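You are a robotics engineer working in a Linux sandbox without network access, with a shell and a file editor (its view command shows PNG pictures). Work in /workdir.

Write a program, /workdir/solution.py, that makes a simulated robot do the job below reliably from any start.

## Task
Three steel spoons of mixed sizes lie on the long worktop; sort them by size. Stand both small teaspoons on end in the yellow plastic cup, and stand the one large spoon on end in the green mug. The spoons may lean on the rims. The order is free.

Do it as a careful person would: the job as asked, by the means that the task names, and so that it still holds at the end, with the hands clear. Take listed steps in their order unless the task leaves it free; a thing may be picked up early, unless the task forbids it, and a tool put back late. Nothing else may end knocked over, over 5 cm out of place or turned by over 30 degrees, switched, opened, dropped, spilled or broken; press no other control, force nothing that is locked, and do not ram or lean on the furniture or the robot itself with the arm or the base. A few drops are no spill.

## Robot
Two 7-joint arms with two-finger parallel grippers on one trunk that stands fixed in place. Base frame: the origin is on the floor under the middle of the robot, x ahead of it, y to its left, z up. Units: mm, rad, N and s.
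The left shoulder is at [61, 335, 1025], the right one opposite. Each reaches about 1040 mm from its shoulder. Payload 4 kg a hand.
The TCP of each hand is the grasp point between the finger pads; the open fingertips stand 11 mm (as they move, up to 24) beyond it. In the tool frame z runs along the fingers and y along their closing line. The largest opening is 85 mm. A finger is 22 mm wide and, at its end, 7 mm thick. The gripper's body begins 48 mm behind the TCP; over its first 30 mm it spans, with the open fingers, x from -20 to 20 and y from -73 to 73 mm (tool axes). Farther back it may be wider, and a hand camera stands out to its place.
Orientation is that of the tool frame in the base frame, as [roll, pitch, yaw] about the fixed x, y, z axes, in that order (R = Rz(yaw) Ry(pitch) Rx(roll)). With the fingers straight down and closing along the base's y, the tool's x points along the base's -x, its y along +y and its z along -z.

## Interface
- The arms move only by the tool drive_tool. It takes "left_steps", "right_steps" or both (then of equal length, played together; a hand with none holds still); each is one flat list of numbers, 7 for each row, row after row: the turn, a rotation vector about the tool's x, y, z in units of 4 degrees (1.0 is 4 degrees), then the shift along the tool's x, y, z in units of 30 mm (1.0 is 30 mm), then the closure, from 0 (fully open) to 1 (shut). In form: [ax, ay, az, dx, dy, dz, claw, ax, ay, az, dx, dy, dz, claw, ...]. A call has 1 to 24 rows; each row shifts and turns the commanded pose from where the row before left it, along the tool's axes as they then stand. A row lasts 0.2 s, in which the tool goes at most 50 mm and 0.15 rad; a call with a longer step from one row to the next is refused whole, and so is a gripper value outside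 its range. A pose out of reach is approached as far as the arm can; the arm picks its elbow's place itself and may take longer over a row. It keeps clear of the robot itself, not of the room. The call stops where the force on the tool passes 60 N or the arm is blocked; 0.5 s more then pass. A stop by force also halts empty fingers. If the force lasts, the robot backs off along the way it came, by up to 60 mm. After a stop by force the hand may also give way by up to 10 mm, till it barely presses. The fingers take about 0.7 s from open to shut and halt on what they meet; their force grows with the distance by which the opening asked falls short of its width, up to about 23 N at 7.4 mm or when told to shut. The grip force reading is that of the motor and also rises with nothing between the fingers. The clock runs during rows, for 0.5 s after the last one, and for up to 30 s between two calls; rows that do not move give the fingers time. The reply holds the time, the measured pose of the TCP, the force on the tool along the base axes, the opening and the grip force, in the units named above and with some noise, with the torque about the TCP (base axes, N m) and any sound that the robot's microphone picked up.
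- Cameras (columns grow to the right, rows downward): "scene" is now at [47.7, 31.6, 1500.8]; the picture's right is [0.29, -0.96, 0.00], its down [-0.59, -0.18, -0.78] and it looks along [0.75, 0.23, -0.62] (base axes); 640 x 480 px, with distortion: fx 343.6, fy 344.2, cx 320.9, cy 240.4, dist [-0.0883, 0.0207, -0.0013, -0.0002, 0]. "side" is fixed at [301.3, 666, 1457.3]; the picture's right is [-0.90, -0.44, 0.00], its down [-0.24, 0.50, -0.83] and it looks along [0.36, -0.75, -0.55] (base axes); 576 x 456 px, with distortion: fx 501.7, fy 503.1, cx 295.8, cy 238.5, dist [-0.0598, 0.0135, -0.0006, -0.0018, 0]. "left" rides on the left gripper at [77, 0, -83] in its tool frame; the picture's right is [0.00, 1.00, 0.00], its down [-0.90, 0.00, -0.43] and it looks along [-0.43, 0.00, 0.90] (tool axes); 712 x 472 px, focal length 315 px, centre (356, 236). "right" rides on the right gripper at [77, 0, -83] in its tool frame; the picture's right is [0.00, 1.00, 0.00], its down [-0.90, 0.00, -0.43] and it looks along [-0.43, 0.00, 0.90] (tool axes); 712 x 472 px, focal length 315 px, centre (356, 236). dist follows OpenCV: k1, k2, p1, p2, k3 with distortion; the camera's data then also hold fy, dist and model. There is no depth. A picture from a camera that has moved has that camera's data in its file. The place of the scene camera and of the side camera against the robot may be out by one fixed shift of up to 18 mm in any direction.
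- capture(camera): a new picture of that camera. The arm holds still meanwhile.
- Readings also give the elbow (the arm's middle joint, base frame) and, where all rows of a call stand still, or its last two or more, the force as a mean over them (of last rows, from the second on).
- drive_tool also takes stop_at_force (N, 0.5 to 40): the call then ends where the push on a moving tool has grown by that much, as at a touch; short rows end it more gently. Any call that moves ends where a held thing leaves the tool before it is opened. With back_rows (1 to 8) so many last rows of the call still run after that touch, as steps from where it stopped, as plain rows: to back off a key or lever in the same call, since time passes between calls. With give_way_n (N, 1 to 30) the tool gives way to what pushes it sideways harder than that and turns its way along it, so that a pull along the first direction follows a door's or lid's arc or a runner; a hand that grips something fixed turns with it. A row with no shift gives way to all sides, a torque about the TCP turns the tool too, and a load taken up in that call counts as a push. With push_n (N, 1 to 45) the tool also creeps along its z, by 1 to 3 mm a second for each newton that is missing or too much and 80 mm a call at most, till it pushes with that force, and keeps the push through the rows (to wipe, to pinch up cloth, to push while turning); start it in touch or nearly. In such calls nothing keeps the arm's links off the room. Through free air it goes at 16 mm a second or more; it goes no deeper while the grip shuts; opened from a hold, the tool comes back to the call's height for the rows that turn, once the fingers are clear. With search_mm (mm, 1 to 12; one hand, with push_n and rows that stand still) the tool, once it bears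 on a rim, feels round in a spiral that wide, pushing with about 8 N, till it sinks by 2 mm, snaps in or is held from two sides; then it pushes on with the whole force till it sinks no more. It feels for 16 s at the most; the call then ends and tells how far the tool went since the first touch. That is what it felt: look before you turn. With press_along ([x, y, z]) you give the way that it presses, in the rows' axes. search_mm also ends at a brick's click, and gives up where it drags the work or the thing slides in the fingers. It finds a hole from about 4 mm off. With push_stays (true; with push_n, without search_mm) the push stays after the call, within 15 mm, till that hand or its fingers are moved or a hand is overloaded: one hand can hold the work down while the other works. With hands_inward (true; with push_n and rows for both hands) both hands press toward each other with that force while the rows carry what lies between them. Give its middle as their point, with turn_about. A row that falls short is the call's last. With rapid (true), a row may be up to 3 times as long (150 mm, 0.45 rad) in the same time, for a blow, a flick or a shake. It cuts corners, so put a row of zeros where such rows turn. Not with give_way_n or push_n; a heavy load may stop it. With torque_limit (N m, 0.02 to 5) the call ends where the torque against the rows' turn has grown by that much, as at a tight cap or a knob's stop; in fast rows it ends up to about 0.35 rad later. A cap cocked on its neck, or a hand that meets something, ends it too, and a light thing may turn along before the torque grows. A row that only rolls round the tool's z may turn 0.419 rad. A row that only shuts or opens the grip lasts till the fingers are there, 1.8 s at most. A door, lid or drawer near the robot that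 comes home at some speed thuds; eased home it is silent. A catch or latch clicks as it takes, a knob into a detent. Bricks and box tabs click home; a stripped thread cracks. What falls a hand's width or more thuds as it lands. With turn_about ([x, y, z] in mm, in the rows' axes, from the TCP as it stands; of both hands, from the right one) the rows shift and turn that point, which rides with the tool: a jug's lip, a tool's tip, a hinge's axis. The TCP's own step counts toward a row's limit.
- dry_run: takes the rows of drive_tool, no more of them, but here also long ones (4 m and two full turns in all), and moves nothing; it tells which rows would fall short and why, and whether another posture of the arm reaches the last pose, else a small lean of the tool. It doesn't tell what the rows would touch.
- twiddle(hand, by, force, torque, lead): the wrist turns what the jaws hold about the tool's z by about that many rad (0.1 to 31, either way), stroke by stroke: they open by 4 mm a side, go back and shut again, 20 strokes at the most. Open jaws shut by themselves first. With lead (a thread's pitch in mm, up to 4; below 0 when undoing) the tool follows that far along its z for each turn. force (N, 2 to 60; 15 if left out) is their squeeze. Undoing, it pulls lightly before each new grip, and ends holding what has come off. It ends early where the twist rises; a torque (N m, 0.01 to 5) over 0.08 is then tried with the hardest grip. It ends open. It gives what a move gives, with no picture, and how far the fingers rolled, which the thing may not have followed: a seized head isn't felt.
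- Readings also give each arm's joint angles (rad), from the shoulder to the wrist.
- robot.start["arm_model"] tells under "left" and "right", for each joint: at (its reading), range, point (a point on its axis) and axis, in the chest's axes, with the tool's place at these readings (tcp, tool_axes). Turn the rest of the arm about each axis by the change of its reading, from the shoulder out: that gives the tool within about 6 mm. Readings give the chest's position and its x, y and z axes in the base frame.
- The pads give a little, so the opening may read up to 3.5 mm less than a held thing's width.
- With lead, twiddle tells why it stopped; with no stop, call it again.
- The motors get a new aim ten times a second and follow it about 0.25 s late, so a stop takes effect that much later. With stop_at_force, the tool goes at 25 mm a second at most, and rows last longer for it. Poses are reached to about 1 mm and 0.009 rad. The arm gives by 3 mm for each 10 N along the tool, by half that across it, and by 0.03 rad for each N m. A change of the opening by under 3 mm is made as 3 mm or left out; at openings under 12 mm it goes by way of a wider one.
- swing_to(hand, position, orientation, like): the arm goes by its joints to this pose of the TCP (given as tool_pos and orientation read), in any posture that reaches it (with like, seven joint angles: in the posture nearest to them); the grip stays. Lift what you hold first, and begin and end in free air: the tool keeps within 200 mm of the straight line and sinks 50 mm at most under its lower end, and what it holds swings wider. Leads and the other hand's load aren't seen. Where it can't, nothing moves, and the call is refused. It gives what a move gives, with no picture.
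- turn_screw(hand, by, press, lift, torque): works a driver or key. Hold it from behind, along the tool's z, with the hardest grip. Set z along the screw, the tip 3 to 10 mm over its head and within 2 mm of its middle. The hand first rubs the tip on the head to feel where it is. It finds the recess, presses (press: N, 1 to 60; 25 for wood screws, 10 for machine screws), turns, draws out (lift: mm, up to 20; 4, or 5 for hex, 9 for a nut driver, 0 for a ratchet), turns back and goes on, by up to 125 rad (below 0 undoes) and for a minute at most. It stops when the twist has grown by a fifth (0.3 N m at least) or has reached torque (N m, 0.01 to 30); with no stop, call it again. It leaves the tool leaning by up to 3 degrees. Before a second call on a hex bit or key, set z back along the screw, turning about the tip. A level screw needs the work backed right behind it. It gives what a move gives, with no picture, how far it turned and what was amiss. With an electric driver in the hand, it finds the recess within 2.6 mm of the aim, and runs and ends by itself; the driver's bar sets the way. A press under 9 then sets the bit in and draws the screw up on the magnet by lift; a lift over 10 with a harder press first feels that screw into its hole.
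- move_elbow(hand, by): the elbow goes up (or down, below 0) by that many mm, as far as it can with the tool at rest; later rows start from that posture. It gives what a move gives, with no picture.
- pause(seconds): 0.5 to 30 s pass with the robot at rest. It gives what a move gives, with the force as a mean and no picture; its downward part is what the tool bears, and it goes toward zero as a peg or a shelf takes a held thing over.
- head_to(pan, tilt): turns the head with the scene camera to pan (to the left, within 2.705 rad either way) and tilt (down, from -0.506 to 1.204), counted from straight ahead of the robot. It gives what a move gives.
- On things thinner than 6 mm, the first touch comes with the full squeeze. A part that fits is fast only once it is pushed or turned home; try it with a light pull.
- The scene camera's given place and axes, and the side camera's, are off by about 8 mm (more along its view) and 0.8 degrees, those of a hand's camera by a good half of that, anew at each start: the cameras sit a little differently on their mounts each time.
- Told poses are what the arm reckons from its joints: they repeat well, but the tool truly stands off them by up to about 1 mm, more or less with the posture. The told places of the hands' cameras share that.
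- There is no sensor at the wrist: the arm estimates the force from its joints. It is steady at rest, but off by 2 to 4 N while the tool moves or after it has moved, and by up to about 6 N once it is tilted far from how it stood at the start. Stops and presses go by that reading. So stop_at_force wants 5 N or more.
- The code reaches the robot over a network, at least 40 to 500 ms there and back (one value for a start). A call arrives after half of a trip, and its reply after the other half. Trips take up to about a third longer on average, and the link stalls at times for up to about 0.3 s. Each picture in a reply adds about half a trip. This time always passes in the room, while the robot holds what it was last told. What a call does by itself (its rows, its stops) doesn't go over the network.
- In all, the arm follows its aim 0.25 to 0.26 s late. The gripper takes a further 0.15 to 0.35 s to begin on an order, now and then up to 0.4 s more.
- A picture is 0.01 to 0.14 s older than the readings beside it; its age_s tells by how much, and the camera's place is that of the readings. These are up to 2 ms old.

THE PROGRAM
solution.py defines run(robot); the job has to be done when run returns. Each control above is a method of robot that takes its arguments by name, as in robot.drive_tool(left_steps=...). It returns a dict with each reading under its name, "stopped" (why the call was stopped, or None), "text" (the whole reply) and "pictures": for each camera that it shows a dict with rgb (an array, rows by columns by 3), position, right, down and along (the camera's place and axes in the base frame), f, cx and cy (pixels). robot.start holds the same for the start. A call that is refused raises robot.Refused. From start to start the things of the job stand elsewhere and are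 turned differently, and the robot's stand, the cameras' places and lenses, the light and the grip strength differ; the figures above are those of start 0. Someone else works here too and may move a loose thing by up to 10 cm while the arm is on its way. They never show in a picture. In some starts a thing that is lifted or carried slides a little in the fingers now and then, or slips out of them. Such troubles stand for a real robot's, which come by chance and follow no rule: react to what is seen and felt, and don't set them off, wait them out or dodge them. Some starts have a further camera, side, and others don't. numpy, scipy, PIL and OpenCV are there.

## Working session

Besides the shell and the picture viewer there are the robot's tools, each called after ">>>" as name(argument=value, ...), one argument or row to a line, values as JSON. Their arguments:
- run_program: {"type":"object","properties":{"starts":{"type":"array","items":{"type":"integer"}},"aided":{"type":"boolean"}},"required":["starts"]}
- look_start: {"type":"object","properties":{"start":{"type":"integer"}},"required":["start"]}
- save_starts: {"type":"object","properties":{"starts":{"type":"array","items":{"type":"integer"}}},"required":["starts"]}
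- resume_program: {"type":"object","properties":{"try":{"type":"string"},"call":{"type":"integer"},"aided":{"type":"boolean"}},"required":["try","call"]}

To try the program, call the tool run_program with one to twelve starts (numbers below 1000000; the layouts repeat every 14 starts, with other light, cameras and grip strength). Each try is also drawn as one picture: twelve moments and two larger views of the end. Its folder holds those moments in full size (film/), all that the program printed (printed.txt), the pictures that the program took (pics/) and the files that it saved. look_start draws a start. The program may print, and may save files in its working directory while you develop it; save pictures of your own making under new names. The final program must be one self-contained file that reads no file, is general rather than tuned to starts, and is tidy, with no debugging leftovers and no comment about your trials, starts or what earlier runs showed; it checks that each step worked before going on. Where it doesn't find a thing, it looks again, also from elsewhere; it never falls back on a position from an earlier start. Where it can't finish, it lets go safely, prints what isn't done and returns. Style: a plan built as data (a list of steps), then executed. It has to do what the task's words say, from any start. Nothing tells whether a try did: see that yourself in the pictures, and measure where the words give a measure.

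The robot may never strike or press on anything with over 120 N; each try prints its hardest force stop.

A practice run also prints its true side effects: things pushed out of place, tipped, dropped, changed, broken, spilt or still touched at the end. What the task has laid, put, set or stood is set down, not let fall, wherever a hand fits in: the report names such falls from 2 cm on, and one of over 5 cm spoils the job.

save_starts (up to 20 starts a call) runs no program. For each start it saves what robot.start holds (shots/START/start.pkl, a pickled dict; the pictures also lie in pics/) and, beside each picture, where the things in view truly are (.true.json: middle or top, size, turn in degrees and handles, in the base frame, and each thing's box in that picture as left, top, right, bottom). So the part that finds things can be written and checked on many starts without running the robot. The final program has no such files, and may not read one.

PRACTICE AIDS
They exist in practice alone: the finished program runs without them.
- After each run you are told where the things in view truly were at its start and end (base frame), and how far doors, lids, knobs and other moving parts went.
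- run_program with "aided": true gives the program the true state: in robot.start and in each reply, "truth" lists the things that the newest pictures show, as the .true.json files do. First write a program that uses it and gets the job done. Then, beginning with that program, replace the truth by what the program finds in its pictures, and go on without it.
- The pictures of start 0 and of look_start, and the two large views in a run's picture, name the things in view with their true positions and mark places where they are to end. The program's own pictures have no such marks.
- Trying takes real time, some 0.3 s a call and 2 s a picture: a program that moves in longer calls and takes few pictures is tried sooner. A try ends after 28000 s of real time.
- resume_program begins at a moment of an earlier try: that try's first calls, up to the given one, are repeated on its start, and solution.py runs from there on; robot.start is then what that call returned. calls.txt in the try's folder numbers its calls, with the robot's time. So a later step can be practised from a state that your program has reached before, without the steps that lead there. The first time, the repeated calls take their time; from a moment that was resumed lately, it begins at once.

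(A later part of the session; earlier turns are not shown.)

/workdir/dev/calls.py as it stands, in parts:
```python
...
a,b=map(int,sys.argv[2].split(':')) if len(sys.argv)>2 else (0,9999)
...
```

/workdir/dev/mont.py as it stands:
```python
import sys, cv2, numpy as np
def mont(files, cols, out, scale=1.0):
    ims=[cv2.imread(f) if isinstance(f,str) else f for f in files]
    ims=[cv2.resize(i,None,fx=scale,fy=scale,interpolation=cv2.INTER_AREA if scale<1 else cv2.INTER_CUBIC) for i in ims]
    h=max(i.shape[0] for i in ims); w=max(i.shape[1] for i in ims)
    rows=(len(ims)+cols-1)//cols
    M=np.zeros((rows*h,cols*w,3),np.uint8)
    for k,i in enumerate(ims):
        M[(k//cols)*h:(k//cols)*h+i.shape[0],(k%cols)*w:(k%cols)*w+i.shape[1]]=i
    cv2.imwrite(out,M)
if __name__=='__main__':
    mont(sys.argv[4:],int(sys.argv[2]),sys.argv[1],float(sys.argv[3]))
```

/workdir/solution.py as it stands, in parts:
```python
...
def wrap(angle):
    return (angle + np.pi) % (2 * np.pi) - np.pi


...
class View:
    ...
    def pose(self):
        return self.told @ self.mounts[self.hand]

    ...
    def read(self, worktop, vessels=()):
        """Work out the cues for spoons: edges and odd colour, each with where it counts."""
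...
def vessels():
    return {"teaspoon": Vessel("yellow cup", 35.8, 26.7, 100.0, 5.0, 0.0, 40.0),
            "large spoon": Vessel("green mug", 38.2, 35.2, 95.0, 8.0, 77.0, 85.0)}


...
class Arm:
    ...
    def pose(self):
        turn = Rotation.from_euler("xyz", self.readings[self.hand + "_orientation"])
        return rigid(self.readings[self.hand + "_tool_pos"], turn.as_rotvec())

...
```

```bash
cd /workdir && cat src/c_things.py src/d_arm.py
```

```text
# ---------------------------------------------------------------- spoons

# The shape of a spoon that lies bowl up, in fractions of its length from the handle's end.
HANDLE_END, BOWL_START, BOWL_HALF_WIDTH, BOWL_TAPER = 0.03, 0.68, 0.102, 0.15
PROFILE = ([0.0, 0.08, 0.16, 0.24, 0.32, 0.42, 0.53, 0.62, 0.68, 1.0],
           [0.014, 0.009, 0.011, 0.021, 0.037, 0.058, 0.079, 0.090, 0.085, 0.068])
HALF_WIDTH = ([0.03, 0.11, 0.24, 0.37, 0.50, 0.61, 0.67],
              [0.029, 0.031, 0.030, 0.025, 0.020, 0.016, 0.016])
LENGTH = {"teaspoon": 140.0, "large spoon": 189.0}
# Scores from which a lying spoon, or a new handle in a vessel, counts as seen.
FAINT_SPOON, SURE_SPOON, PLAIN_SPOON, NEW_HANDLE = 0.55, 0.66, 0.72, 0.4


def spoon_outline():
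    """Points on the outline of a spoon of length 1, and the outline's direction there."""
    shaft = np.linspace(HANDLE_END + 0.01, BOWL_START - 0.03, 24)
    width = np.interp(shaft, *HALF_WIDTH)
    cap, ring = rad(np.linspace(120, 240, 7)), rad(np.linspace(-155, 155, 44))
    middle, half = (1 + BOWL_START) / 2, (1 - BOWL_START) / 2
    strokes = [np.c_[shaft, width][::-1],
               np.c_[HANDLE_END * (1 + np.cos(cap)), HANDLE_END * np.sin(cap)],
               np.c_[shaft, -width],
               np.c_[middle + half * np.cos(ring),
                     BOWL_HALF_WIDTH * np.sin(ring) * (1 - BOWL_TAPER * np.cos(ring))]]
    strokes = [np.c_[stroke, np.interp(stroke[:, 0], *PROFILE)] for stroke in strokes]
    directions = np.vstack([np.gradient(stroke, axis=0) for stroke in strokes])
    return np.vstack(strokes), directions / np.linalg.norm(directions, axis=1)[:, None]


OUTLINE, ALONG_OUTLINE = spoon_outline()
IN_BOWL = OUTLINE[:, 0] > BOWL_START
INSIDE = OUTLINE + np.cross(UP, ALONG_OUTLINE) * np.where(IN_BOWL, 0.025, 0.012)[:, None]
OUTSIDE = OUTLINE - np.cross(UP, ALONG_OUTLINE) * np.resize([0.05, 0.12, 0.09], len(OUTLINE))[:, None]
HULL = np.vstack([OUTLINE[::5], [(0, 0, 0), (0.84, 0, 0), (1, 0, PROFILE[1][-1])]])


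@dataclass
class Spoon:
    """Its pose has the origin under the handle's end, x toward the bowl and z up."""
    kind: str
    pose: np.ndarray
    score: float = 0.0

    @property
    def length(self):
        return LENGTH[self.kind]

    def local(self, fraction):
        """Points on its middle line, in its own frame."""
        height = np.interp(fraction, *PROFILE)
        return self.length * np.stack([fraction, 0 * height, height], axis=-1)

    def at(self, fraction):
        return apply(self.pose, self.local(fraction))

    def turned(self, fraction, turn, shift=(0, 0, 0)):
        """The same spoon moved in its own axes, about a point of its middle line."""
        pivot = self.local(fraction)
        return Spoon(self.kind, self.pose @ rigid(pivot + shift, turn) @ rigid(-pivot))

    def gap(self, points):
        """Each point's distance from the boxes round its handle and its bowl."""
        local = apply(np.linalg.inv(self.pose), points)
        boxes = self.length * np.array([[(0.35, 0, 0.04), (0.35, 0.03, 0.05)],
                                        [(0.84, 0, 0.05), (0.16, BOWL_HALF_WIDTH, 0.05)]])
        return np.min([np.linalg.norm(np.maximum(np.abs(local - middle) - half, 0), axis=-1)
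                       for middle, half in boxes], axis=0)


def spoon_scores(views, length, poses, on_worktop):
    """How well the views show a spoon at each of the poses: by its edges, and its colour."""
    outline, onward, inside, outside = (
        apply_all(poses, length * points)
        for points in (OUTLINE, OUTLINE + ALONG_OUTLINE / length, INSIDE, OUTSIDE))
    total, seen = np.zeros((2, *outline.shape[:2]))
    for view in views:
        dx, dy = np.moveaxis(view.project(onward) - view.project(outline), -1, 0)
        cosine, sine, visible = np.moveaxis(view.sample(view.cues, outline)[..., :3], -1, 0)
        match = ((dx * dx - dy * dy) * cosine + 2 * dx * dy * sine) / (dx * dx + dy * dy + 1e-9)
        if on_worktop:
            inner, outer = view.sample(view.cues, inside), view.sample(view.cues, outside)
            match += inner[..., 3] - (1.5 * outer[..., 3] + 0.35 * (1 - outer[..., 4])) * inner[..., 4]
        weight = view.weight(outline.mean(axis=(0, 1)))
        total, seen = total + weight * match, seen + weight * visible
    handle, bowl = (total[:, part].sum(axis=1) / np.maximum(seen[:, part].sum(axis=1), 0.6 * part.sum())
                    for part in (~IN_BOWL, IN_BOWL))
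    return 0.25 * (handle + bowl) + 0.5 * np.minimum(handle, bowl)


def fit_spoon(views, spoon, freedoms, about=0.5, counts=(5, 5, 5, 3), on_worktop=True):
    """The best pose near a spoon's; freedoms gives how far each of its six axes may go."""
    pivot = rigid(spoon.local(about))
    pose, reach = spoon.pose @ pivot, np.array(freedoms, float)
    for count in counts:
        steps = np.array(list(itertools.product(
            *(np.linspace(-r, r, count) if r else [0] for r in reach))))
        moves = np.tile(np.eye(4), (len(steps), 1, 1))
        moves[:, :3, :3] = Rotation.from_rotvec(steps[:, 3:]).as_matrix()
        moves[:, :3, 3] = steps[:, :3]
        scores = spoon_scores(views, spoon.length, pose @ moves @ np.linalg.inv(pivot), on_worktop)
        pose, reach = pose @ moves[np.argmax(scores)], reach * 1.6 / (count - 1)
    return Spoon(spoon.kind, pose @ np.linalg.inv(pivot), scores.max())


def spoon_guesses(views, worktop, low, high, step=2.0):
    """Rough poses of whatever has the shape of a lying spoon within a box on the worktop."""
    grid = plane_grid(low, high, step, worktop.height + 9)
    cues = sum(view.sample(cv2.GaussianBlur(view.cues, (0, 0), 0.8), grid) * view.weight(grid)[..., None]
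               for view in views)
    odd = np.float32((cues[..., 3] - 0.25 * cues[..., 4]) / (cues[..., 4] + 1e-3))
    allowed = worktop.margin(grid) > 0
    yaws = rad(np.arange(0, 360, 6))
    for kind, length in LENGTH.items():
        size, maps = int(0.64 * length / step), []
        for yaw in yaws:
            kernel = np.zeros((2 * size + 1, 2 * size + 1), np.float32)
            for points, sign in ((INSIDE, 1), (OUTSIDE, -1)):
                cells = apply(rigid(turn=UP * yaw), points - [0.5, 0, 0])[:, :2] * length / step
                np.add.at(kernel, tuple(np.rint(cells + size).astype(int).T), sign / len(cells))
            maps.append(cv2.filter2D(odd, -1, kernel, borderType=cv2.BORDER_CONSTANT) * allowed)
        maps = np.array(maps)
        peaks = maps == ndimage.maximum_filter(maps, (7, 13, 13), mode=("wrap", "constant", "constant"))
        for k, i, j in sorted(np.argwhere(peaks & (maps > 0.08)), key=lambda at: -maps[tuple(at)])[:25]:
            middle = [*grid[i, j, :2], worktop.height]
            yield Spoon(kind, rigid(middle, UP * yaws[k]) @ rigid((-length / 2, 0, 0)))


def find_spoons(views, worktop, low, high):
    """The spoons that lie within a box on the worktop, the plainest first."""
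    rough = [fit_spoon(views, guess, (6, 4, 0, 0, 0, 0.07), counts=(5, 3))
             for guess in spoon_guesses(views, worktop, low, high)]
    fitted = [fit_spoon(views, spoon, (4, 2, 0, 0, 0, 0.03)) for spoon in rough if spoon.score > 0.3]
    found, line = [], np.linspace(0, 1, 20)
    for spoon in sorted(fitted, key=lambda spoon: -spoon.score):
        overlaps = (np.mean(cdist(spoon.at(line), other.at(line)).min(axis=1) < 10) for other in found)
        if spoon.score > FAINT_SPOON and max(overlaps, default=0) < 0.3:
            found.append(spoon)
    return found


def rolled_on_edge(view, spoon, fraction):
    """A spoon pinched at that fraction, after a quarter roll to the side that the view shows."""
    shaft = unit(spoon.local(fraction + 0.05) - spoon.local(fraction - 0.05))
    return max((spoon.turned(fraction, shaft * roll) for roll in rad([90, -90])),
               key=lambda rolled: fit_spoon([view], rolled, (6, 0, 0, 0, 0.06, 0.15), fraction,
                                            on_worktop=False).score)


def hanging_spoon(view, earlier, spoon, fraction, pinch_axis):
    """A held spoon as it may have slid and swung in the fingers, by what is new in a side view."""
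    change = cv2.GaussianBlur(view.change(earlier), (0, 0), 1.5)
    line = np.r_[np.linspace(0.5, 0.98, 20), np.linspace(1.04, 1.12, 4)]
    points = spoon.local(line) - np.outer(np.interp(line, (0.68, 0.84, 1), (0, 0.03, 0)), UP * spoon.length)
    moves = list(itertools.product(range(-12, 25, 3), rad(range(-30, 31, 2))))
    options = [spoon.turned(fraction, pinch_axis @ spoon.pose[:3, :3] * swing, (slide, 0, 0))
               for slide, swing in moves]
    seen = view.sample(change, apply_all([option.pose for option in options], points))
    scores = seen[:, :20].mean(axis=1) - 0.2 * seen[:, 20:].mean(axis=1) - np.abs(moves) @ [0.002, 0.2]
    return Spoon(spoon.kind, options[np.argmax(scores)].pose, scores.max())


# ---------------------------------------------------------------- cup and mug

@dataclass
class Vessel:
    """An upright cup; foot is the point on the worktop under its middle."""
    name: str
    top_radius: float
    foot_radius: float
    height: float
    floor: float
    handle_reach: float
    stick_out: float
    foot: np.ndarray = None
    handle: float = 0.0
    holds: list = field(default_factory=list)

    def coloured(self, view):
        colour = np.log(cv2.GaussianBlur(view.rgb, (0, 0), 0.8) + 12.0)
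        red, green, blue = np.moveaxis(colour - np.median(colour[::8, ::8], axis=(0, 1)), -1, 0)
        if self.name == "green mug":
            return (green - red > 0.3) & (green - blue > 0.1)
        return (green - blue > 0.4) & (np.abs(red - green) < 0.5 * (green - blue))

    def silhouette(self, view, foot, spare=0, mouth=True):
        """Where it would show in a view, with or without its mouth."""
        circle = np.array([heading(angle) for angle in rad(np.arange(0, 360, 12))])
        rim = view.project(foot + UP * (self.height + spare) + circle * (self.top_radius + spare))
        base = view.project(foot + UP * 2 + circle * (self.foot_radius + spare))
        mask = np.zeros(view.grey.shape, np.uint8)
        if np.abs(np.r_[rim, base]).max() < 5000:
            cv2.fillConvexPoly(mask, cv2.convexHull(np.int32(16 * np.r_[rim, base])), 1, shift=4)
            if not mouth:
                cv2.fillConvexPoly(mask, np.int32(16 * rim), 0, shift=4)
        return (mask > 0) & view.open_sight

    def locate(self, views, height, least_share=0.7):
        """Find its foot; False if the views show less than that share of it, standing."""
        masks = [self.coloured(view) for view in views]

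        def counts(foot):
            walls = [self.silhouette(view, foot, mouth=self.name == "yellow cup") for view in views]
            return np.sum([(np.count_nonzero(wall & mask), np.count_nonzero(wall))
                           for wall, mask in zip(walls, masks)], axis=0)

        def score(foot):
            return counts(foot) @ [2, -1]

        guesses = [] if self.foot is None else [self.foot]
        for view, mask in zip(views, masks):
            _, _, stats, centres = cv2.connectedComponentsWithStats(np.uint8(mask))
            for blob in 1 + np.argsort(-stats[1:, cv2.CC_STAT_AREA])[:2]:
                middle = view.on_plane(centres[[blob]], height + self.height / 2)[0]
                guesses.append(middle - UP * self.height / 2)
        guesses = [guess for guess in guesses if counts(guess)[0] > 200]
        if not guesses:
            return False
        foot = max(guesses, key=score)
        for step in (16, 8, 8, 4, 4, 2, 2, 1, 1):
            foot = max([foot] + [foot + step * heading(angle) for angle in rad(np.arange(0, 360, 45))],
                       key=score)
        matched, expected = counts(foot)
        print("LOCATE", self.name, len(views), None if self.foot is None else (foot - self.foot), round(matched / expected, 2), self.foot is not None and round(counts(self.foot)[0] / matched, 2))  # DEBUG
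        if matched < least_share * expected:
            return False
        if self.foot is None or counts(self.foot)[0] < (0.88 if len(views) < 3 else 1.0) * matched:
            self.foot = foot
        return True

    def find_handle(self, views):
        angles = rad(np.arange(0, 360, 10))
        spots = self.foot + np.array([[heading(angle) * (self.handle_reach - inset) + UP * z
                                       for inset, z in ((5, 55), (7, 45), (8, 68), (16, 76), (18, 30))]
                                      for angle in angles])
        votes = sum(view.sample(self.coloured(view) & ~self.silhouette(view, self.foot), spots)
                    for view in views)
        self.handle = angles[np.argmax(votes.sum(axis=1))]

    def new_handle(self, view, earlier):
        """How plainly a handle that was not in the earlier view leans on its rim, and which way."""
        azimuths, along = rad(np.arange(0, 360, 5)), np.linspace(-0.3, 0.6, 12)[:, None] * self.stick_out
        lines = [[self.foot + heading(azimuth) * (self.top_radius - 3 + along * slope)
                  + UP * (self.height + along) for azimuth in azimuths] for slope in (0.3, 0.45, 0.6, 0.75)]
        change = cv2.GaussianBlur(view.change(earlier), (0, 0), 0.8)
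        scores = np.max([view.sample(change, np.array(fan)).mean(axis=1) for fan in lines], axis=0)
        return scores.max(), azimuths[np.argmax(scores)]

    def entry(self, held, azimuth):
        """The tool's poses with a held spoon over the rim, and standing; it leans to the azimuth."""
        crowded = len(self.holds)
        tip = self.foot + UP * (self.floor + 6 + 4 * crowded) - heading(azimuth) * (9 + 3 * crowded)
        upright = rigid(tip, UP * (azimuth + np.pi)) @ rigid(turn=(0, rad(90 - 14), 0))
        standing = upright @ rigid(-held.local(1.0)) @ np.linalg.inv(held.pose)
        return shifted(standing, UP * (self.height + 8 + 22 * crowded) + heading(azimuth) * 4), standing

    def gap(self, points, bare=False):
        """Each point's distance from it, its handle and, unless bare, the spoons in it."""
        offset = points - self.foot
        radial, over = np.hypot(offset[..., 0], offset[..., 1]), offset[..., 2] - self.height
        gaps = [np.hypot(np.maximum(radial - self.top_radius, 0), np.maximum(over, 0))]
        if self.handle_reach:
            ear = heading(self.handle) * (self.handle_reach - 18) + UP * np.clip(offset[..., 2:], 35, 65)
            gaps.append(np.linalg.norm(offset - ear, axis=-1) - 20)
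        if self.holds and not bare:
            gaps.append(np.hypot(np.maximum(radial - self.top_radius - 0.55 * self.stick_out, 0),
                                 np.maximum(over - self.stick_out, 0)))
        return np.min(gaps, axis=0)


def vessels():
    return {"teaspoon": Vessel("yellow cup", 35.8, 26.7, 100.0, 5.0, 0.0, 40.0),
            "large spoon": Vessel("green mug", 38.2, 35.2, 95.0, 8.0, 77.0, 85.0)}


# ---------------------------------------------------------------- arms

FULL_OPENING = 85.0
FINGERTIP, FINGER_HALF_WIDTH = 24.0, 11.0
FINGER_CORNERS = np.array(list(itertools.product((-11, 11), (-12, 12), [FINGERTIP])))
WRIST = np.array([0.0, 0.0, -310.0])
# Balls that cover a hand: x, y, z in the tool frame, and the radius. The fingers come first.
HAND_BALLS = np.array([
    (0, 14, 13, 12), (0, -14, 13, 12), (0, 20, -22, 20), (0, -20, -22, 20),
    (0, 40, -62, 25), (0, -40, -62, 25), (0, 0, -100, 45), (77, 0, -83, 26), (50, 0, -112, 25),
    (55, 25, -158, 35), (55, -25, -158, 35), (-45, 0, -125, 28),
    (0, 0, -170, 48), (0, 0, -235, 48), (0, 0, -310, 55)], float)
FINGER_BALLS = 4


class Arm:
    """One arm: its kinematics, its moves and its camera."""

    def __init__(self, robot, hand, readings, mounts):
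        self.robot, self.hand, self.readings, self.mounts = robot, hand, readings, mounts
        model = robot.start["arm_model"][hand]
        chest = rigid(robot.start["chest position"])
        chest[:3, :3] = np.transpose(robot.start["chest axes"])
        self.rest = np.array(model["at"])
        self.limits = np.transpose(model["range"]) + [[0.05], [-0.05]]
        self.points = apply(chest, model["point"])
        self.axes = np.array([unit(chest[:3, :3] @ axis) for axis in model["axis"]])
        self.tool = chest @ rigid(model["tcp"])
        self.tool[:3, :3] = chest[:3, :3] @ np.transpose(model["tool_axes"])
        self.shoulder = self.points[1]
        self.opening = FULL_OPENING

    @property
    def pose(self):
        turn = Rotation.from_euler("xyz", self.readings[self.hand + "_orientation"])
        return rigid(self.readings[self.hand + "_tool_pos"], turn.as_rotvec())

    @property
    def joints(self):
        return np.array(self.readings[self.hand + "_joint angles"])

    @property
    def width(self):
        return self.readings[self.hand + "_gripper_width"]

    @property
    def holding(self):
        return self.opening == 0 and self.width > 1 and self.readings[self.hand + "_gripper_force"] > 5

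    def chain(self, joints):
        """The tool's pose at these joint angles, with each joint's place and axis."""
        moved, points, axes = np.eye(4), [], []
        for point, axis, angle in zip(self.points, self.axes, joints - self.rest):
            points.append(apply(moved, point))
            axes.append(moved[:3, :3] @ axis)
            link = rigid(point, axis * angle)
            link[:3, 3] -= link[:3, :3] @ point
            moved = moved @ link
        return moved @ self.tool, np.array(points), np.array(axes)

    def stretch(self, poses):
        """How far the wrist is from the shoulder at a pose, or at each of an array of poses."""
        return np.linalg.norm(apply_all(poses, WRIST[None])[..., 0, :] - self.shoulder, axis=-1)

    def reaches(self, poses, spare=0.0):
        stretch = self.stretch(poses)
        return (330 < stretch) & (stretch < 725 - spare)

    def posture(self, pose):
        """Joint angles with the elbow up that reach a pose, or None."""
        x, y, _ = apply(pose, WRIST) - self.shoulder
        bearing = np.arctan2(y, x)
        roll = wrap(np.arctan2(pose[1, 0], pose[0, 0]) - bearing)
        side = SIDE[self.hand]
        joints = np.array([-side * bearing, 0.7, 0, 1.1, 0, 1.0, -side * roll])
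        for _ in range(60):
            now, points, axes = self.chain(joints)
            error = np.r_[(pose[:3, 3] - now[:3, 3]) / 300, now[:3, :3] @ turn_between(now, pose)]
            if np.linalg.norm(error) < 1e-3:
                return joints
            jacobian = np.c_[np.cross(axes, now[:3, 3] - points) / 300, axes].T
            change = jacobian.T @ np.linalg.solve(jacobian @ jacobian.T + 1e-3 * np.eye(6), error)
            joints = np.clip(joints + change * min(1, 0.3 / np.abs(change).max()), *self.limits)
        return None

    def command(self, control, **arguments):
        """Run a control and keep its readings; returns why it stopped, or None."""
        try:
            reply = control(**arguments)
        except self.robot.Refused as refusal:
            raise Trouble(f"a move of the {self.hand} arm was refused: {refusal}") from None
        self.readings.update(reply)
        return reply["stopped"]

    def swing(self, pose, joints):
        angles = Rotation.from_matrix(pose[:3, :3]).as_euler("xyz")
        stopped = self.command(self.robot.swing_to, hand=self.hand, position=pose[:3, 3].tolist(),
                               orientation=angles.tolist(), like=joints.tolist())
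        self.check_arrival(pose, stopped)

    def rows(self, poses):
        closure = 1 - self.opening / FULL_OPENING
        rows = [[*turn_between(start, end) / rad(4), *(np.linalg.inv(start) @ end)[:3, 3] / 30, closure]
                for start, end in zip([self.pose, *poses], poses)]
        return {self.hand + "_steps": np.ravel(rows).tolist()}

    def can_follow(self, poses):
        """Whether the robot's own trial finds each of these poses in reach from where it is."""
        some = poses[::-(len(poses) // 24 + 1)][::-1]
        try:
            return "fall short" not in self.robot.dry_run(**self.rows(some))["text"]
        except self.robot.Refused:
            return False

    def follow(self, poses):
        for first in range(0, len(poses), 24):
            part = poses[first:first + 24]
            self.check_arrival(part[-1], self.command(self.robot.drive_tool, **self.rows(part)))

    def move(self, *poses, step=20.0):
        self.follow(through([self.pose, *poses], step))

    def feel(self, pose, step, force):
        """Move slowly toward a pose, at most till something is touched; returns the way left."""
        way = glide(self.pose, pose, max(step, distance(self.pose, pose) / 23))
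        self.command(self.robot.drive_tool, stop_at_force=force, **self.rows(way))
        return distance(self.pose, pose)

    def check_arrival(self, pose, stopped):
        if stopped and "left the tool" in stopped:
            raise Mishap("the spoon slipped out")
        if stopped:
            raise Trouble(f"the {self.hand} arm was stopped: {stopped}")
        if distance(pose, self.pose) > 8 or np.linalg.norm(turn_between(pose, self.pose)) > 0.06:
            raise Trouble(f"the {self.hand} arm fell short")

    def grip(self, opening):
        self.opening = opening
        self.command(self.robot.drive_tool, **self.rows([self.pose] * 2))

    def look(self):
        picture = self.robot.capture(camera=self.hand)["pictures"][self.hand]
        return View(self.hand, picture, self.mounts)
```

```bash
cd /workdir && cat src/e_planner.py
```

```text
# ---------------------------------------------------------------- planning

# Poses of the left hand (x, y, z, azimuth, tilt); the right hand's are their mirror images.
PARKING = (580, 330, 1080, -35, 72)
SURVEY = [(660, 400, 1060, 25, 26), (690, 290, 1050, -10, 20), (660, 160, 1060, -50, 28),
          (740, 50, 1060, 5, 38)]
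SECOND_SURVEY = [(680, 520, 1040, 10, 20), (860, 400, 1060, 0, 45), (900, 200, 1060, -25, 50),
                 (900, 0, 1060, -15, 55), (700, 100, 1020, -30, 15), (700, 330, 1020, -60, 15)]
PICK_OPENING = 24.0
# Where the fingers' rear corner meets the handle, as a fraction of the spoon's length.
STAND_GRIP = {"teaspoon": 0.25, "large spoon": 0.38}
SHIFT_GRIP = 0.5
LEAST_GAP = 6.0


def station(hand, x, y, z, azimuth, tilt):
    return tool_pose((x, y * SIDE[hand], z), rad(azimuth) * SIDE[hand], rad(tilt))


def hold_on(spoon, fraction, tilt, roll=0.0):
    """The tool over a spoon's handle, its lowest finger corner on the worktop.

    A tilt above 0 points the fingers toward the bowl; the camera is always on top.
    """
    hold = rigid(turn=(roll, 0, 0)) @ tool_pose((0, 0, 0), 0 if tilt >= 0 else np.pi, abs(tilt))
    corner = apply(hold, (-FINGER_HALF_WIDTH, 0, FINGERTIP))
    lift = abs(np.sin(roll)) * (PICK_OPENING / 2 + 7)
    return shifted(hold, [fraction * spoon.length, 0, lift] - corner)


@dataclass
class Grip:
    """A way to take a lying spoon: hold is the tool's pose in the spoon's frame."""
    arm: Arm
    spoon: Spoon
    hold: np.ndarray

    @property
    def pose(self):
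        return self.spoon.pose @ self.hold

    @property
    def held(self):
        """The spoon in the tool's frame."""
        return Spoon(self.spoon.kind, np.linalg.inv(self.hold))

    def raised(self, height):
        """The pose over the grip, drawn toward the shoulder to stay in reach."""
        inward = unit((self.arm.shoulder - self.pose[:3, 3]) * [1, 1, 0])
        return shifted(self.pose, UP * height + inward * 0.42 * max(0, height - 30))

    def approach(self):
        return [self.raised(height) for height in (210, 120, 70, 30, 0)]


@dataclass
class Way:
    """The tool's poses for a carry: to a vessel that it enters at an azimuth, or to a new place."""
    low: list
    high: list = field(default_factory=list)
    azimuth: float = 0.0
    laid: Spoon = None


class Routes:
    """The least risky ways to carry a spoon low, over a lattice of turns, places and heights."""
    STEP, LEVELS = 20.0, (0.0, 24.0)

    def __init__(self, planner, grip, turns, first, toward):
        self.planner, self.grip = planner, grip
        middle = grip.spoon.at(0.5)
        low = np.floor((np.minimum(toward - middle, 0)[:2] - (140, 240)) / self.STEP)
        high = np.ceil((np.maximum(toward - middle, 0)[:2] + (140, 240)) / self.STEP)
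        spans = [self.STEP * np.arange(a, b + 1) for a, b in zip(low, high)]
        shifts = np.stack(np.meshgrid(*spans, self.LEVELS, indexing="ij"), axis=-1)
        self.poses = np.array([np.tile(self.skimming(turn), (*shifts.shape[:3], 1, 1)) for turn in turns])
        self.poses[..., :3, 3] += shifts
        self.risk = np.full(self.poses.shape[:4], np.inf)
        reached = grip.arm.reaches(self.poses, spare=2)
        self.risk[reached] = planner.risk(grip, self.poses[reached])
        self.total = np.full(self.risk.shape, np.inf)
        self.total[(first, *(-low).astype(int), 0)] = 0
        while True:
            better = np.minimum(self.total, ndimage.minimum_filter(self.total, 3) + self.risk)
            if np.array_equal(better, self.total):
                break
            self.total = better

    def skimming(self, turn):
        """The tool turned like that, the spoon's middle in its place and just off the worktop."""
        held = self.grip.held
        lowest = apply(turn, np.r_[apply(held.pose, held.length * HULL), FINGER_CORNERS])[:, 2].min()
        clearance = 10 + 10 * abs((turn @ held.pose)[2, 0])
        x, y, _ = self.grip.spoon.at(0.5) - apply(turn, held.at(0.5))
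        return shifted(turn, (x, y, self.planner.worktop.height + clearance - lowest))

    def best(self, extra, count):
        """The ways to the few nodes where the risk so far and this further risk are least."""
        totals = (self.total + extra).ravel()
        for node in np.argsort(totals)[:count]:
            if np.isfinite(totals[node]):
                yield self.way_to(np.unravel_index(node, self.total.shape))

    def way_to(self, node):
        way = [self.poses[node]]
        while self.total[node] > 0:
            near = np.array(list(itertools.product(
                *(range(max(i - 1, 0), min(i + 2, n)) for i, n in zip(node, self.total.shape)))))
            node = tuple(near[np.argmin(self.total[tuple(near.T)] + 0.1 * np.abs(near - node).sum(axis=1))])
            way.append(self.poses[node])
        return way[::-1]


class Planner:
    """Chooses grips and ways that are in reach and keep clear of everything known."""

    def __init__(self, arms, worktop, vessels, lying):
        self.arms, self.worktop, self.vessels, self.lying = arms, worktop, vessels, lying
        self.barred = []

    def gaps(self, arm, poses, target=None, held=None, entering=None):
        """At each pose, how near the hand and a spoon in it come to anything but the target."""
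        balls, radii, body = apply_all(poses, HAND_BALLS[:, :3]), HAND_BALLS[:, 3], np.s_[:, FINGER_BALLS:]
        things = [thing for thing in (*self.vessels.values(), *self.lying)
                  if thing is not target and thing is not entering]
        other_hand = apply(station(OTHER[arm.hand], *PARKING), HAND_BALLS[:, :3])
        gaps = [(balls[..., 2] - self.worktop.height - radii)[body], (self.worktop.gap(balls) - radii)[body]]
        gaps += [thing.gap(balls) - radii for thing in things]
        gaps += [np.linalg.norm(balls - ball, axis=-1) - radii - radius - 20
                 for ball, radius in zip(other_hand, radii)]
        if entering:
            gaps.append((entering.gap(balls, bare=True) - radii)[body])
        if held:
            hull = apply_all(poses, apply(held.pose, held.length * HULL))
            gaps += [thing.gap(hull) for thing in things]
        return np.min([gap.min(axis=1) for gap in gaps], axis=0)

    def open_way(self, arm, poses, spare=0.0, **context):
        return arm.reaches(poses, spare).all() and self.gaps(arm, poses, **context).min() > LEAST_GAP

    def exposure(self, hull):
        """How bad a slip would be: high up, by the front edge, or by the things at the back."""
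        height = hull[..., 2].mean(axis=-1) - self.worktop.height
        depth, fling = self.worktop.depth(hull).min(axis=-1), 50 + 1.5 * height
        clearing = self.worktop.clearing(hull).min(axis=-1)
        return (1 + height / 40 + 10 * np.maximum(1 - depth / fling, 0) ** 2
                + np.maximum(depth - 150, 0) / 100 + 3 * np.maximum(1 - clearing / 70, 0))

    def risk(self, grip, poses):
        held = grip.held
        hull = apply_all(poses, apply(held.pose, held.length * HULL))
        gaps = self.gaps(grip.arm, poses, grip.spoon, held)
        free = (gaps > LEAST_GAP) & (self.worktop.gap(hull).min(axis=-1) > LEAST_GAP)
        return np.where(free, self.exposure(hull) + 6 * np.maximum(1 - gaps / 30, 0), np.inf)

    def workable(self, grip, target, spare=0.0):
        return (not any(arm is grip.arm and distance(pose, grip.pose) < 10
                        and np.linalg.norm(turn_between(pose, grip.pose)) < 0.06 for arm, pose in self.barred)
                and self.open_way(grip.arm, grip.approach(), spare, target=target)
                and grip.arm.posture(grip.approach()[0]) is not None)

    def standing_poses(self, arm, held):
        """Tool poses that stand a held spoon in its vessel, each with the pose over the rim."""
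        vessel = self.vessels[held.kind]
        x, y, _ = vessel.foot - arm.shoulder
        for turn in rad([0, 15, -15, 30, -30, 45, -45, 60, -60]):
            azimuth = np.arctan2(y, x) + turn
            if any(abs(wrap(azimuth - leaning)) > rad(110) for leaning in vessel.holds):
                continue
            over, standing = vessel.entry(held, azimuth)
            if self.open_way(arm, [over, standing], entering=vessel):
                yield azimuth, over

    def stand_grips(self, spoon, target, tilts=(20, 15, 26, 10, 32), spare=0.0):
        """Grips from which a spoon can be stood in its vessel, the best first."""
        for tilt in rad(tilts):
            hold = hold_on(spoon, STAND_GRIP[spoon.kind], tilt)
            for arm in sorted(self.arms.values(), key=lambda arm: arm.stretch(spoon.pose @ hold)):
                grip = Grip(arm, spoon, hold)
                if self.workable(grip, target, spare) and any(self.standing_poses(arm, grip.held)):
                    yield grip

    def deliveries(self, grip):
        """Ways to the vessel: low, turning the spoon upright, then up beside it and over the rim."""
        held, vessel = grip.held, self.vessels[grip.spoon.kind]
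        endings = list(self.standing_poses(grip.arm, held))[:5]
        for long_way, (azimuth, over) in itertools.product((False, True), endings):
            turns = [grip.pose, *glide(grip.pose, over, np.inf, long_way=long_way)]
            if len(turns) > 45:
                continue
            routes = Routes(self, grip, turns, 0, vessel.foot)
            tops = routes.poses[-1].copy()
            tops[..., 2, 3] = over[2, 3]
            rows = 8 + np.linalg.norm(tops[..., :3, 3] - over[:3, 3], axis=-1) / 10
            extra = np.full(routes.total.shape, np.inf)
            extra[-1] = rows * self.exposure(apply_all(tops, apply(held.pose, held.length * HULL)))
            for low in routes.best(extra, 25):
                top = shifted(low[-1], UP * (over[2, 3] - low[-1][2, 3]))
                if (self.open_way(grip.arm, glide(low[-1], top), target=grip.spoon, held=held)
                        and self.open_way(grip.arm, glide(top, over), held=held, entering=vessel)):
                    yield Way(low, [top, over], azimuth)
                    break

    def shift_grips(self, spoon):
        """Grips by the middle of the handle, for a spoon that has to be laid anew first."""
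        leans = sorted(itertools.product(range(-45, 46, 9), (0, 8, -8, 16, -16, 24, -24)),
                       key=lambda lean: abs(lean[0]) + 3 * abs(lean[1]))
        for tilt, roll in rad(leans):
            hold = hold_on(spoon, SHIFT_GRIP + 0.1 * (tilt < 0), tilt, roll)
            for arm in self.arms.values():
                if self.workable(Grip(arm, spoon, hold), spoon, spare=6):
                    yield Grip(arm, spoon, hold)

    def shifts(self, grip):
        """Low ways to a free place where the spoon lies right for being stood in its vessel."""
        spoon, yaws = grip.spoon, rad(np.arange(-160, 161, 8))
        routes = Routes(self, grip, [rigid(turn=UP * yaw) @ grip.pose for yaw in yaws],
                        len(yaws) // 2, spoon.at(0.5))
        places = routes.poses @ grip.held.pose
        places[..., 2, 3] = self.worktop.height
        hull = apply_all(places, spoon.length * HULL)
        regrips = places @ hold_on(spoon, STAND_GRIP[spoon.kind], rad(20))
        suits = (np.any([arm.reaches(regrips, 25) for arm in self.arms.values()], axis=0)
                 & grip.arm.reaches(places @ grip.hold, 10) & (self.worktop.margin(hull).min(axis=-1) > 25))
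        for thing in (*self.vessels.values(), *self.lying):
            suits &= (thing is spoon) | (thing.gap(hull).min(axis=-1) > 30)
        suits[..., 1:] = False
        for low in routes.best(np.where(suits, 12 * routes.risk, np.inf), 300):
            pose = low[-1] @ grip.held.pose
            laid = Spoon(spoon.kind, shifted(pose, UP * (self.worktop.height - pose[2, 3])))
            if (len(low) > 2 and self.open_way(grip.arm, Grip(grip.arm, laid, grip.hold).approach(), target=spoon)
                    and any(self.stand_grips(laid, spoon, tilts=(20,), spare=20))):
                yield Way(low, laid=laid)

    def handling(self, kind):
        """A grip on a spoon of this kind, and whether it can be stood from there at once."""
        spoons = [spoon for spoon in self.lying if spoon.kind == kind]
        for spoon in spoons:
            for grip in itertools.islice(self.stand_grips(spoon, spoon), 3):
                if any(self.deliveries(grip)):
                    return grip, True
        for spoon in spoons:
            for grip in itertools.islice(self.shift_grips(spoon), 8):
                if any(self.shifts(grip)):
                    return grip, False
        return None, False
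```

```bash
cd /workdir && cat src/f_job.py
```

```text
# ---------------------------------------------------------------- the job

COUNT = {"teaspoon": 2, "large spoon": 1}
WORK_AREA = (500, -800), (1100, 800)
TRAVEL_HEIGHT = 250.0
ATTEMPTS = 10

PLAN = [("survey",), ("stand", "teaspoon", 1), ("stand", "teaspoon", 2), ("stand", "large spoon", 1),
        ("survey",), ("stand", "large spoon", 1), ("stand", "teaspoon", 1), ("stand", "teaspoon", 2)]
STANDING = [("watch",), ("approach",), ("aim", 70), ("choose_way", "deliveries"), ("aim", 18), ("pinch",),
            ("check_hold",), ("carry",), ("hover",), ("align",), ("lower",), ("release",), ("confirm",)]
SHIFTING = [("approach",), ("aim", 70), ("choose_way", "shifts"), ("aim", 18), ("pinch",),
            ("carry",), ("lay",), ("aim", 70), ("rise",)]


def execute(actor, steps):
    for name, *arguments in steps:
        getattr(actor, name)(*arguments)


class Errand:
    """The steps that take one spoon to its vessel, or to a better place on the worktop."""

    def __init__(self, job, grip):
        self.job, self.planner, self.grip, self.arm = job, job.planner, grip, grip.arm
        self.watcher, self.vessel = job.arms[OTHER[grip.arm.hand]], job.vessels[grip.spoon.kind]
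        self.backdrop = self.way = self.held = self.pinched_width = None
        self.trail = []

    def look(self):
        return self.arm.look().read(self.job.worktop, self.job.vessels.values())

    def watch(self):
        """The idle hand pictures the vessel beforehand, to tell later what has come to it."""
        self.backdrop = self.watcher.look()

    def approach(self):
        self.job.travel(self.arm, self.grip.approach()[0])
        self.arm.grip(PICK_OPENING)

    def aim(self, height):
        """Go over the spoon and look whether it lies as expected."""
        self.arm.move(self.grip.raised(height))
        seen = fit_spoon([self.look()], self.grip.spoon, (7, 5, 0, 0, 0, 0.07))
        print("AIM", height, round(seen.score, 2), (seen.at(0.5) - self.grip.spoon.at(0.5)).round(1))  # DEBUG
        if seen.score < FAINT_SPOON:
            raise Mishap("the spoon is not where it was")
        self.grip.spoon.pose = seen.pose

    def choose_way(self, sort):
        for way in itertools.islice(getattr(self.planner, sort)(self.grip), 10):
            if self.arm.can_follow(through([self.grip.pose, *way.low, *way.high])):
                self.way = way
                print("WAY", sort, len(way.low), np.degrees(way.azimuth).round(), way.low[-1][:3, 3].round())  # DEBUG
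                return
        raise Trouble("the arm cannot carry the spoon from this grip")

    def pinch(self):
        self.arm.move(self.grip.raised(5), step=5)
        if self.arm.feel(shifted(self.grip.pose, -3 * UP), 1.0, 6) > 6:
            raise Trouble("a finger met something above the worktop")
        self.arm.grip(0)
        print("PINCH", self.arm.width)  # DEBUG
        if not self.arm.holding:
            raise Trouble("the fingers closed on nothing")
        self.held = Spoon(self.grip.spoon.kind, np.linalg.inv(self.arm.pose) @ self.grip.spoon.pose)
        self.held.pose[1, 3] = 0
        self.pinched_width, self.trail = self.arm.width, [self.arm.pose]

    def in_hand(self):
        return Spoon(self.held.kind, self.arm.pose @ self.held.pose)

    def check_hold(self):
        score = fit_spoon([self.look()], self.in_hand(), (4, 2, 0, 0, 0, 0.03)).score
        print("HOLD", round(score, 2))  # DEBUG
        if score < FAINT_SPOON:
            raise Trouble("the spoon is not in the fingers as planned")

    def take_along(self, poses, step):
        self.arm.follow(through([self.arm.pose, *poses], step, 0.145))
        self.trail += poses
        if not self.arm.holding:
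            raise Mishap("the spoon slipped out")

    def carry(self):
        self.take_along(self.way.low[:1], 4)
        self.take_along(self.way.low[1:], 30)

    def find_vessel(self):
        """Look whether the vessel has been moved; returns the side view, and how far it went."""
        view, before = self.watcher.look(), self.vessel.foot
        self.vessel.locate([view], self.job.worktop.height, least_share=0.55)
        return view, np.linalg.norm(self.vessel.foot - before)

    def hover(self):
        self.find_vessel()
        top = self.way.high[0]
        self.take_along([top, self.entry(top)[0]], 20)

    def entry(self, start):
        """The poses over the rim and standing, for the spoon and the vessel as they are now."""
        for turn in rad([0, 15, -15, 30, -30]):
            over, standing = self.vessel.entry(self.held, self.way.azimuth + turn)
            if self.planner.gaps(self.arm, through([start, over, standing]), self.grip.spoon,
                                 entering=self.vessel).min() > 0 and self.arm.reaches([over, standing], -5).all():
                self.way.azimuth += turn
                return over, standing
        raise Trouble(f"the {self.vessel.name} cannot be reached")

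    def align(self):
        """See how the spoon hangs by now, and put its tip over the vessel's middle."""
        fraction = STAND_GRIP[self.held.kind] + 0.04
        for _ in range(3):
            spoon = self.in_hand()
            if self.arm.width < 0.5 * self.pinched_width:
                spoon = rolled_on_edge(self.arm.look().read(self.job.worktop), spoon, fraction)
                self.pinched_width = self.arm.width
            view, moved = self.find_vessel()
            seen = hanging_spoon(view, self.backdrop, spoon, fraction, self.arm.pose[:3, 1])
            print("HANG", self.arm.width, round(seen.score, 2), (seen.at(1.0) - spoon.at(1.0)) @ spoon.pose[:3, :3])  # DEBUG
            if seen.score > 0.35 and not moved and np.linalg.norm(seen.at(1.0) - spoon.at(1.0)) > 7:
                spoon = seen
            self.held.pose = np.linalg.inv(self.arm.pose) @ spoon.pose
            over, _ = self.entry(self.arm.pose)
            if distance(self.arm.pose, over) < 5:
                return
            self.take_along([over], 12)

    def lower(self):
        _, standing = self.entry(self.arm.pose)
        self.take_along([shifted(standing, UP * 35)], 14)
        short = self.arm.feel(standing, 4, 7)
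        print("LOWER", round(short, 1), self.arm.width)  # DEBUG
        if not self.arm.holding:
            raise Mishap("the spoon slipped out")
        if short > 22 or self.find_vessel()[1] > 25:
            raise Mishap(f"the spoon did not get into the {self.vessel.name}")

    def release(self):
        self.arm.grip(20)
        self.job.lying[:] = [spoon for spoon in self.job.lying if spoon is not self.grip.spoon]
        self.vessel.holds.append(self.way.azimuth)
        self.trail = []
        self.withdraw()

    def confirm(self):
        view, _ = self.find_vessel()
        score, azimuth = self.vessel.new_handle(view, self.backdrop)
        print("CONFIRM", round(score, 2), np.degrees(azimuth).round())  # DEBUG
        if score < NEW_HANDLE:
            raise Mishap(f"no new spoon shows in the {self.vessel.name}")

    def lay(self):
        self.grip.spoon.pose = self.way.laid.pose
        self.arm.feel(shifted(self.grip.pose, -UP), 1.5, 6)
        self.arm.grip(PICK_OPENING)
        self.trail = []

    def rise(self):
        self.arm.move(self.grip.approach()[0])
        self.job.park(self.arm)

    def withdraw(self):
        """Draw the fingers straight back, then go up and to the parking pose."""
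        back = self.arm.pose @ rigid((0, 0, -70))
        rise = max(self.job.worktop.height + TRAVEL_HEIGHT - back[2, 3], 0)
        inward = unit((self.arm.shoulder - back[:3, 3]) * [1, 1, 0])
        self.arm.move(back, shifted(back, (UP + 0.4 * inward) * rise), step=15)
        self.job.park(self.arm)

    def abandon(self):
        """Lay a spoon that is still held back where it came from, and take the hand away."""
        if self.arm.holding and self.trail:
            with contextlib.suppress(Trouble):
                self.arm.move(*self.trail[:0:-1], shifted(self.trail[0], UP * 2))
        if self.arm.holding:
            self.arm.grip(PICK_OPENING)
        if distance(self.arm.pose, station(self.arm.hand, *PARKING)) > 10:
            with contextlib.suppress(Trouble):
                self.withdraw()
        self.job.park(self.arm)
        if self.backdrop and len(self.trail) > 1:
            score, azimuth = self.vessel.new_handle(self.watcher.look(), self.backdrop)
            print("FELL IN?", round(score, 2))  # DEBUG
            if score > NEW_HANDLE:
                self.vessel.holds.append(azimuth)


class Job:
    """What is known of the room, and the steps of the plan."""

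    def __init__(self, robot):
        readings, self.mounts = dict(robot.start), {hand: np.eye(4) for hand in SIDE}
        self.arms = {hand: Arm(robot, hand, readings, self.mounts) for hand in SIDE}
        self.vessels, self.lying = vessels(), []
        self.worktop = self.planner = None

    def travel(self, arm, pose):
        joints = arm.posture(pose)
        if joints is None:
            raise Trouble("a pose is out of reach")
        arm.swing(pose, joints)

    def park(self, *arms):
        for arm in arms or self.arms.values():
            parking = station(arm.hand, *PARKING)
            if distance(arm.pose, parking) > 5:
                self.travel(arm, parking)

    def tour(self, spots):
        """Pictures from each hand in turn at these spots, and at its parking pose."""
        self.park()
        views = []
        for arm in self.arms.values():
            for pose in (station(arm.hand, *spot) for spot in (*spots, PARKING)):
                if spots is SURVEY or self.planner is None or self.planner.open_way(arm, [pose]):
                    self.travel(arm, pose)
                    views.append(arm.look())
            self.park(arm)
        return views

    def survey(self):
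        """Find the vessels and the lying spoons; if any is missing, look again from elsewhere."""
        views = []
        for spots in (SURVEY, SECOND_SURVEY):
            views += self.tour(spots)
            if self.take_stock(views):
                return
        for vessel in self.vessels.values():
            if not vessel.locate(views, self.worktop.height, least_share=0.55):
                raise Trouble(f"the {vessel.name} was not seen standing")

    def take_stock(self, views):
        """Update what is known from these views; returns whether everything is accounted for."""
        if self.worktop is None:
            self.worktop = Worktop(views, calibrate(views, self.mounts))
        if not all([vessel.locate(views, self.worktop.height) for vessel in self.vessels.values()]):
            return False
        self.vessels["large spoon"].find_handle(views)
        self.planner = self.planner or Planner(self.arms, self.worktop, self.vessels, self.lying)
        found = find_spoons([view.read(self.worktop, self.vessels.values()) for view in views],
                            self.worktop, *WORK_AREA)
        print("SURVEY", [(s.kind[:3], *s.at(0.5)[:2].round().astype(int).tolist(), round(float(s.score), 2)) for s in found])  # DEBUG
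        self.lying.clear()
        complete = True
        for kind, count in COUNT.items():
            holds = self.vessels[kind].holds
            spoons = [spoon for rank, spoon in enumerate(spoon for spoon in found if spoon.kind == kind)
                      if rank < (count if spoon.score > PLAIN_SPOON else count - len(holds))]
            del holds[count - len(spoons):]
            self.lying += spoons
            complete &= sum(spoon.score > SURE_SPOON for spoon in spoons) + len(holds) == count
        return complete

    def stand(self, kind, count):
        """Work on till that many spoons of this kind stand in their vessel, or no way is left."""
        for _ in range(ATTEMPTS):
            if len(self.vessels[kind].holds) >= count:
                return
            grip, ready = self.planner.handling(kind)
            if grip is None:
                return
            print("PLAN", kind, grip.arm.hand, grip.spoon.at(0.5).round(), ready, np.degrees(np.arcsin(grip.hold[:2, 2])).round())  # DEBUG
            errand, pose = Errand(self, grip), grip.pose
            try:
                execute(errand, STANDING if ready else SHIFTING)
            except Trouble as trouble:
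                print(f"Trying again with a {kind}: {trouble}.")
                if not isinstance(trouble, Mishap):
                    self.planner.barred.append((grip.arm, pose))
                errand.abandon()
                self.survey()

    def report(self):
        for kind, count in COUNT.items():
            vessel = self.vessels[kind]
            outcome = "Done" if len(vessel.holds) == count else "Not done"
            print(f"{outcome}: {len(vessel.holds)} of {count} {kind}(s) in the {vessel.name}.")


def run(robot):
    job = Job(robot)
    try:
        execute(job, PLAN)
    except Trouble as trouble:
        print(f"Giving up: {trouble}.")
        with contextlib.suppress(Trouble):
            job.park()
    job.report()
```

```bash
cd /workdir && cat > dev/wrap.py <<'EOF'


_run = run
def run(robot):
    import pickle, sys, time, traceback
    np.set_printoptions(precision=1, suppress=True, linewidth=200)
    log = []
    class Spy:
        Refused = robot.Refused
        start = robot.start
        def __getattr__(self, name):
            def call(**kw):
                f = sys._getframe(1); stack = []; job = errand = None
                while f:
                    if f.f_code.co_qualname.startswith('Job.'):
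                        stack.append(f.f_code.co_name); job = f.f_locals.get('self', job)
                    if f.f_code.co_qualname.startswith('Errand.'):
                        stack.append(f.f_code.co_name); errand = f.f_locals.get('self', errand)
                    f = f.f_back
                r = getattr(robot, name)(**kw)
                extra = {}
                if job is not None and name == 'capture':
                    held = errand and errand.held
                    extra = dict(mounts={k: v.copy() for k, v in job.mounts.items()}, height=job.worktop and job.worktop.height,
                                 held=held and (held.kind, held.pose.copy()), lying=[(s.kind, s.pose.copy()) for s in job.lying],
                                 hand=errand and errand.arm.hand,
                                 feet={k: v.foot for k, v in job.vessels.items()}, holds={k: list(v.holds) for k, v in job.vessels.items()},
                                 poses={h: a.pose for h, a in job.arms.items()}, widths={h: a.width for h, a in job.arms.items()})
                log.append(dict(name=name, kw=kw, reply=r, stack=stack, **extra))
                return r
            return call
    try:
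        _run(Spy())
    finally:
        pickle.dump(log, open('log.pkl', 'wb'))
        print(' ' * 1500)
EOF
cat > dev/build.sh <<'EOF'
#!/bin/bash
cd /workdir
if [ "$1" = final ]; then cat src/*.py | grep -v '# DEBUG$' > solution.py; else cat src/*.py dev/wrap.py > solution.py; fi
python3 -c "import ast;ast.parse(open('solution.py').read())"
EOF
dev/build.sh; cat dev/show.py dev/calls.py dev/common.py; df -h /workdir | tail -1; du -sh runs
```

```text
import sys,pickle,numpy as np,cv2
# show.py run out cols scale filter [indices]
run,out,cols,scale,flt=sys.argv[1:6]; cols=int(cols); scale=float(scale)
log=pickle.load(open(f'/workdir/runs/{run}/log.pkl','rb'))
caps=[(i,e) for i,e in enumerate(log) if e['name']=='capture' and (flt=='all' or any(f in e['stack'] for f in flt.split(',')))]
if len(sys.argv)>6:
    a,b=map(int,sys.argv[6].split(':')); caps=[(i,e) for i,e in caps if a<=i<b]
ims=[]
for i,e in caps:
    h=e['kw']['camera']; im=np.asarray(e['reply']['pictures'][h]['rgb'],np.uint8)[...,::-1].copy()
    im=cv2.resize(im,None,fx=scale,fy=scale,interpolation=cv2.INTER_AREA)
    cv2.putText(im,f"{i} {h} {e['stack'][0]}",(3,14),0,0.5,(0,0,255),1); ims.append(im)
while len(ims)%cols: ims.append(0*ims[0])
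cv2.imwrite(f'/workdir/v/{out}.png',np.vstack([np.hstack(ims[k:k+cols]) for k in range(0,len(ims),cols)]))
print(len(caps))
import sys,pickle,numpy as np
np.set_printoptions(precision=1,suppress=True,linewidth=200)
log=pickle.load(open(f'/workdir/runs/{sys.argv[1]}/log.pkl','rb'))
a,b=map(int,sys.argv[2].split(':')) if len(sys.argv)>2 else (0,9999)
for i,e in enumerate(log):
    if not a<=i<b: continue
    r=e['reply']; kw=e['kw']
    h=kw.get('hand') or kw.get('camera') or ('left' if 'left_steps' in kw else 'right')
    s=f"{i} {e['name'][:5]} {h[0]} {e['stack'][0] if e['stack'] else ''}"
    if h+'_tool_pos' in r: s+=f" t={r['clock']} n={len(kw.get(h+'_steps',[]))//7} p={np.round(r[h+'_tool_pos']).astype(int)} w={r[h+'_gripper_width']} g={r[h+'_gripper_force']} F={np.array(r[h+'_wrist_force'])}"
    if r.get('stopped'): s+=' STOP '+r['stopped'][:70]
    if 'sound' in r.get('text','').lower() or 'heard' in r.get('text','').lower(): s+=' SOUND '+str([l for l in r['text'].split('\n') if 'sound' in l.lower() or 'heard' in l.lower()])
    print(s)
import pickle,glob,sys,json,time
import numpy as np, cv2
sys.path.insert(0,'/workdir/dev')
from mont import mont
def load(parts='abcdefgh'):
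    src=''.join(open(f).read() for f in sorted(glob.glob('/workdir/src/[%s]_*.py'%parts)))
    open('/tmp/sol.py','w').write(src)
    sys.path.insert(0,'/tmp'); import sol; return sol
def survey(S,i):
    log=pickle.load(open(glob.glob(f'/workdir/runs/00[56]_start{i}/log.pkl')[0],'rb'))
    mounts={h:np.eye(4) for h in S.SIDE}
    views=[S.View(h,r['pictures'][h],mounts) for _,h,r,_ in log]
    truth={}
    for _,h,r,_ in log:
        for t in r['truth']: truth[tuple(t['centre'])]=t
    return views,mounts,list(truth.values())
np.set_printoptions(precision=2,suppress=True,linewidth=200)
def surveys(S,run):
    """every survey in a run: views, mounts, height, truth"""
    log=pickle.load(open(f'/workdir/runs/{run}/log.pkl','rb'))
    last=[e for e in log if e['name']=='capture'][-1]; mounts=last['mounts']; out=[]; cur=[]
    for e in log+[dict(name='capture',stack=[])]:
        if e['name']!='capture': continue
        if 'survey' in e['stack'] : cur.append(e)
        elif cur:
            truth={}
            for c in cur:
                for t in c['reply'].get('truth',[]): truth[tuple(t['centre'])]=t
            out.append(([S.View(c['kw']['camera'],c['reply']['pictures'][c['kw']['camera']],mounts) for c in cur],mounts,last['height'],list(truth.values()))); cur=[]
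    return out
/dev/vda        252G  2.6G   79G   4% /
1.1G	runs
```

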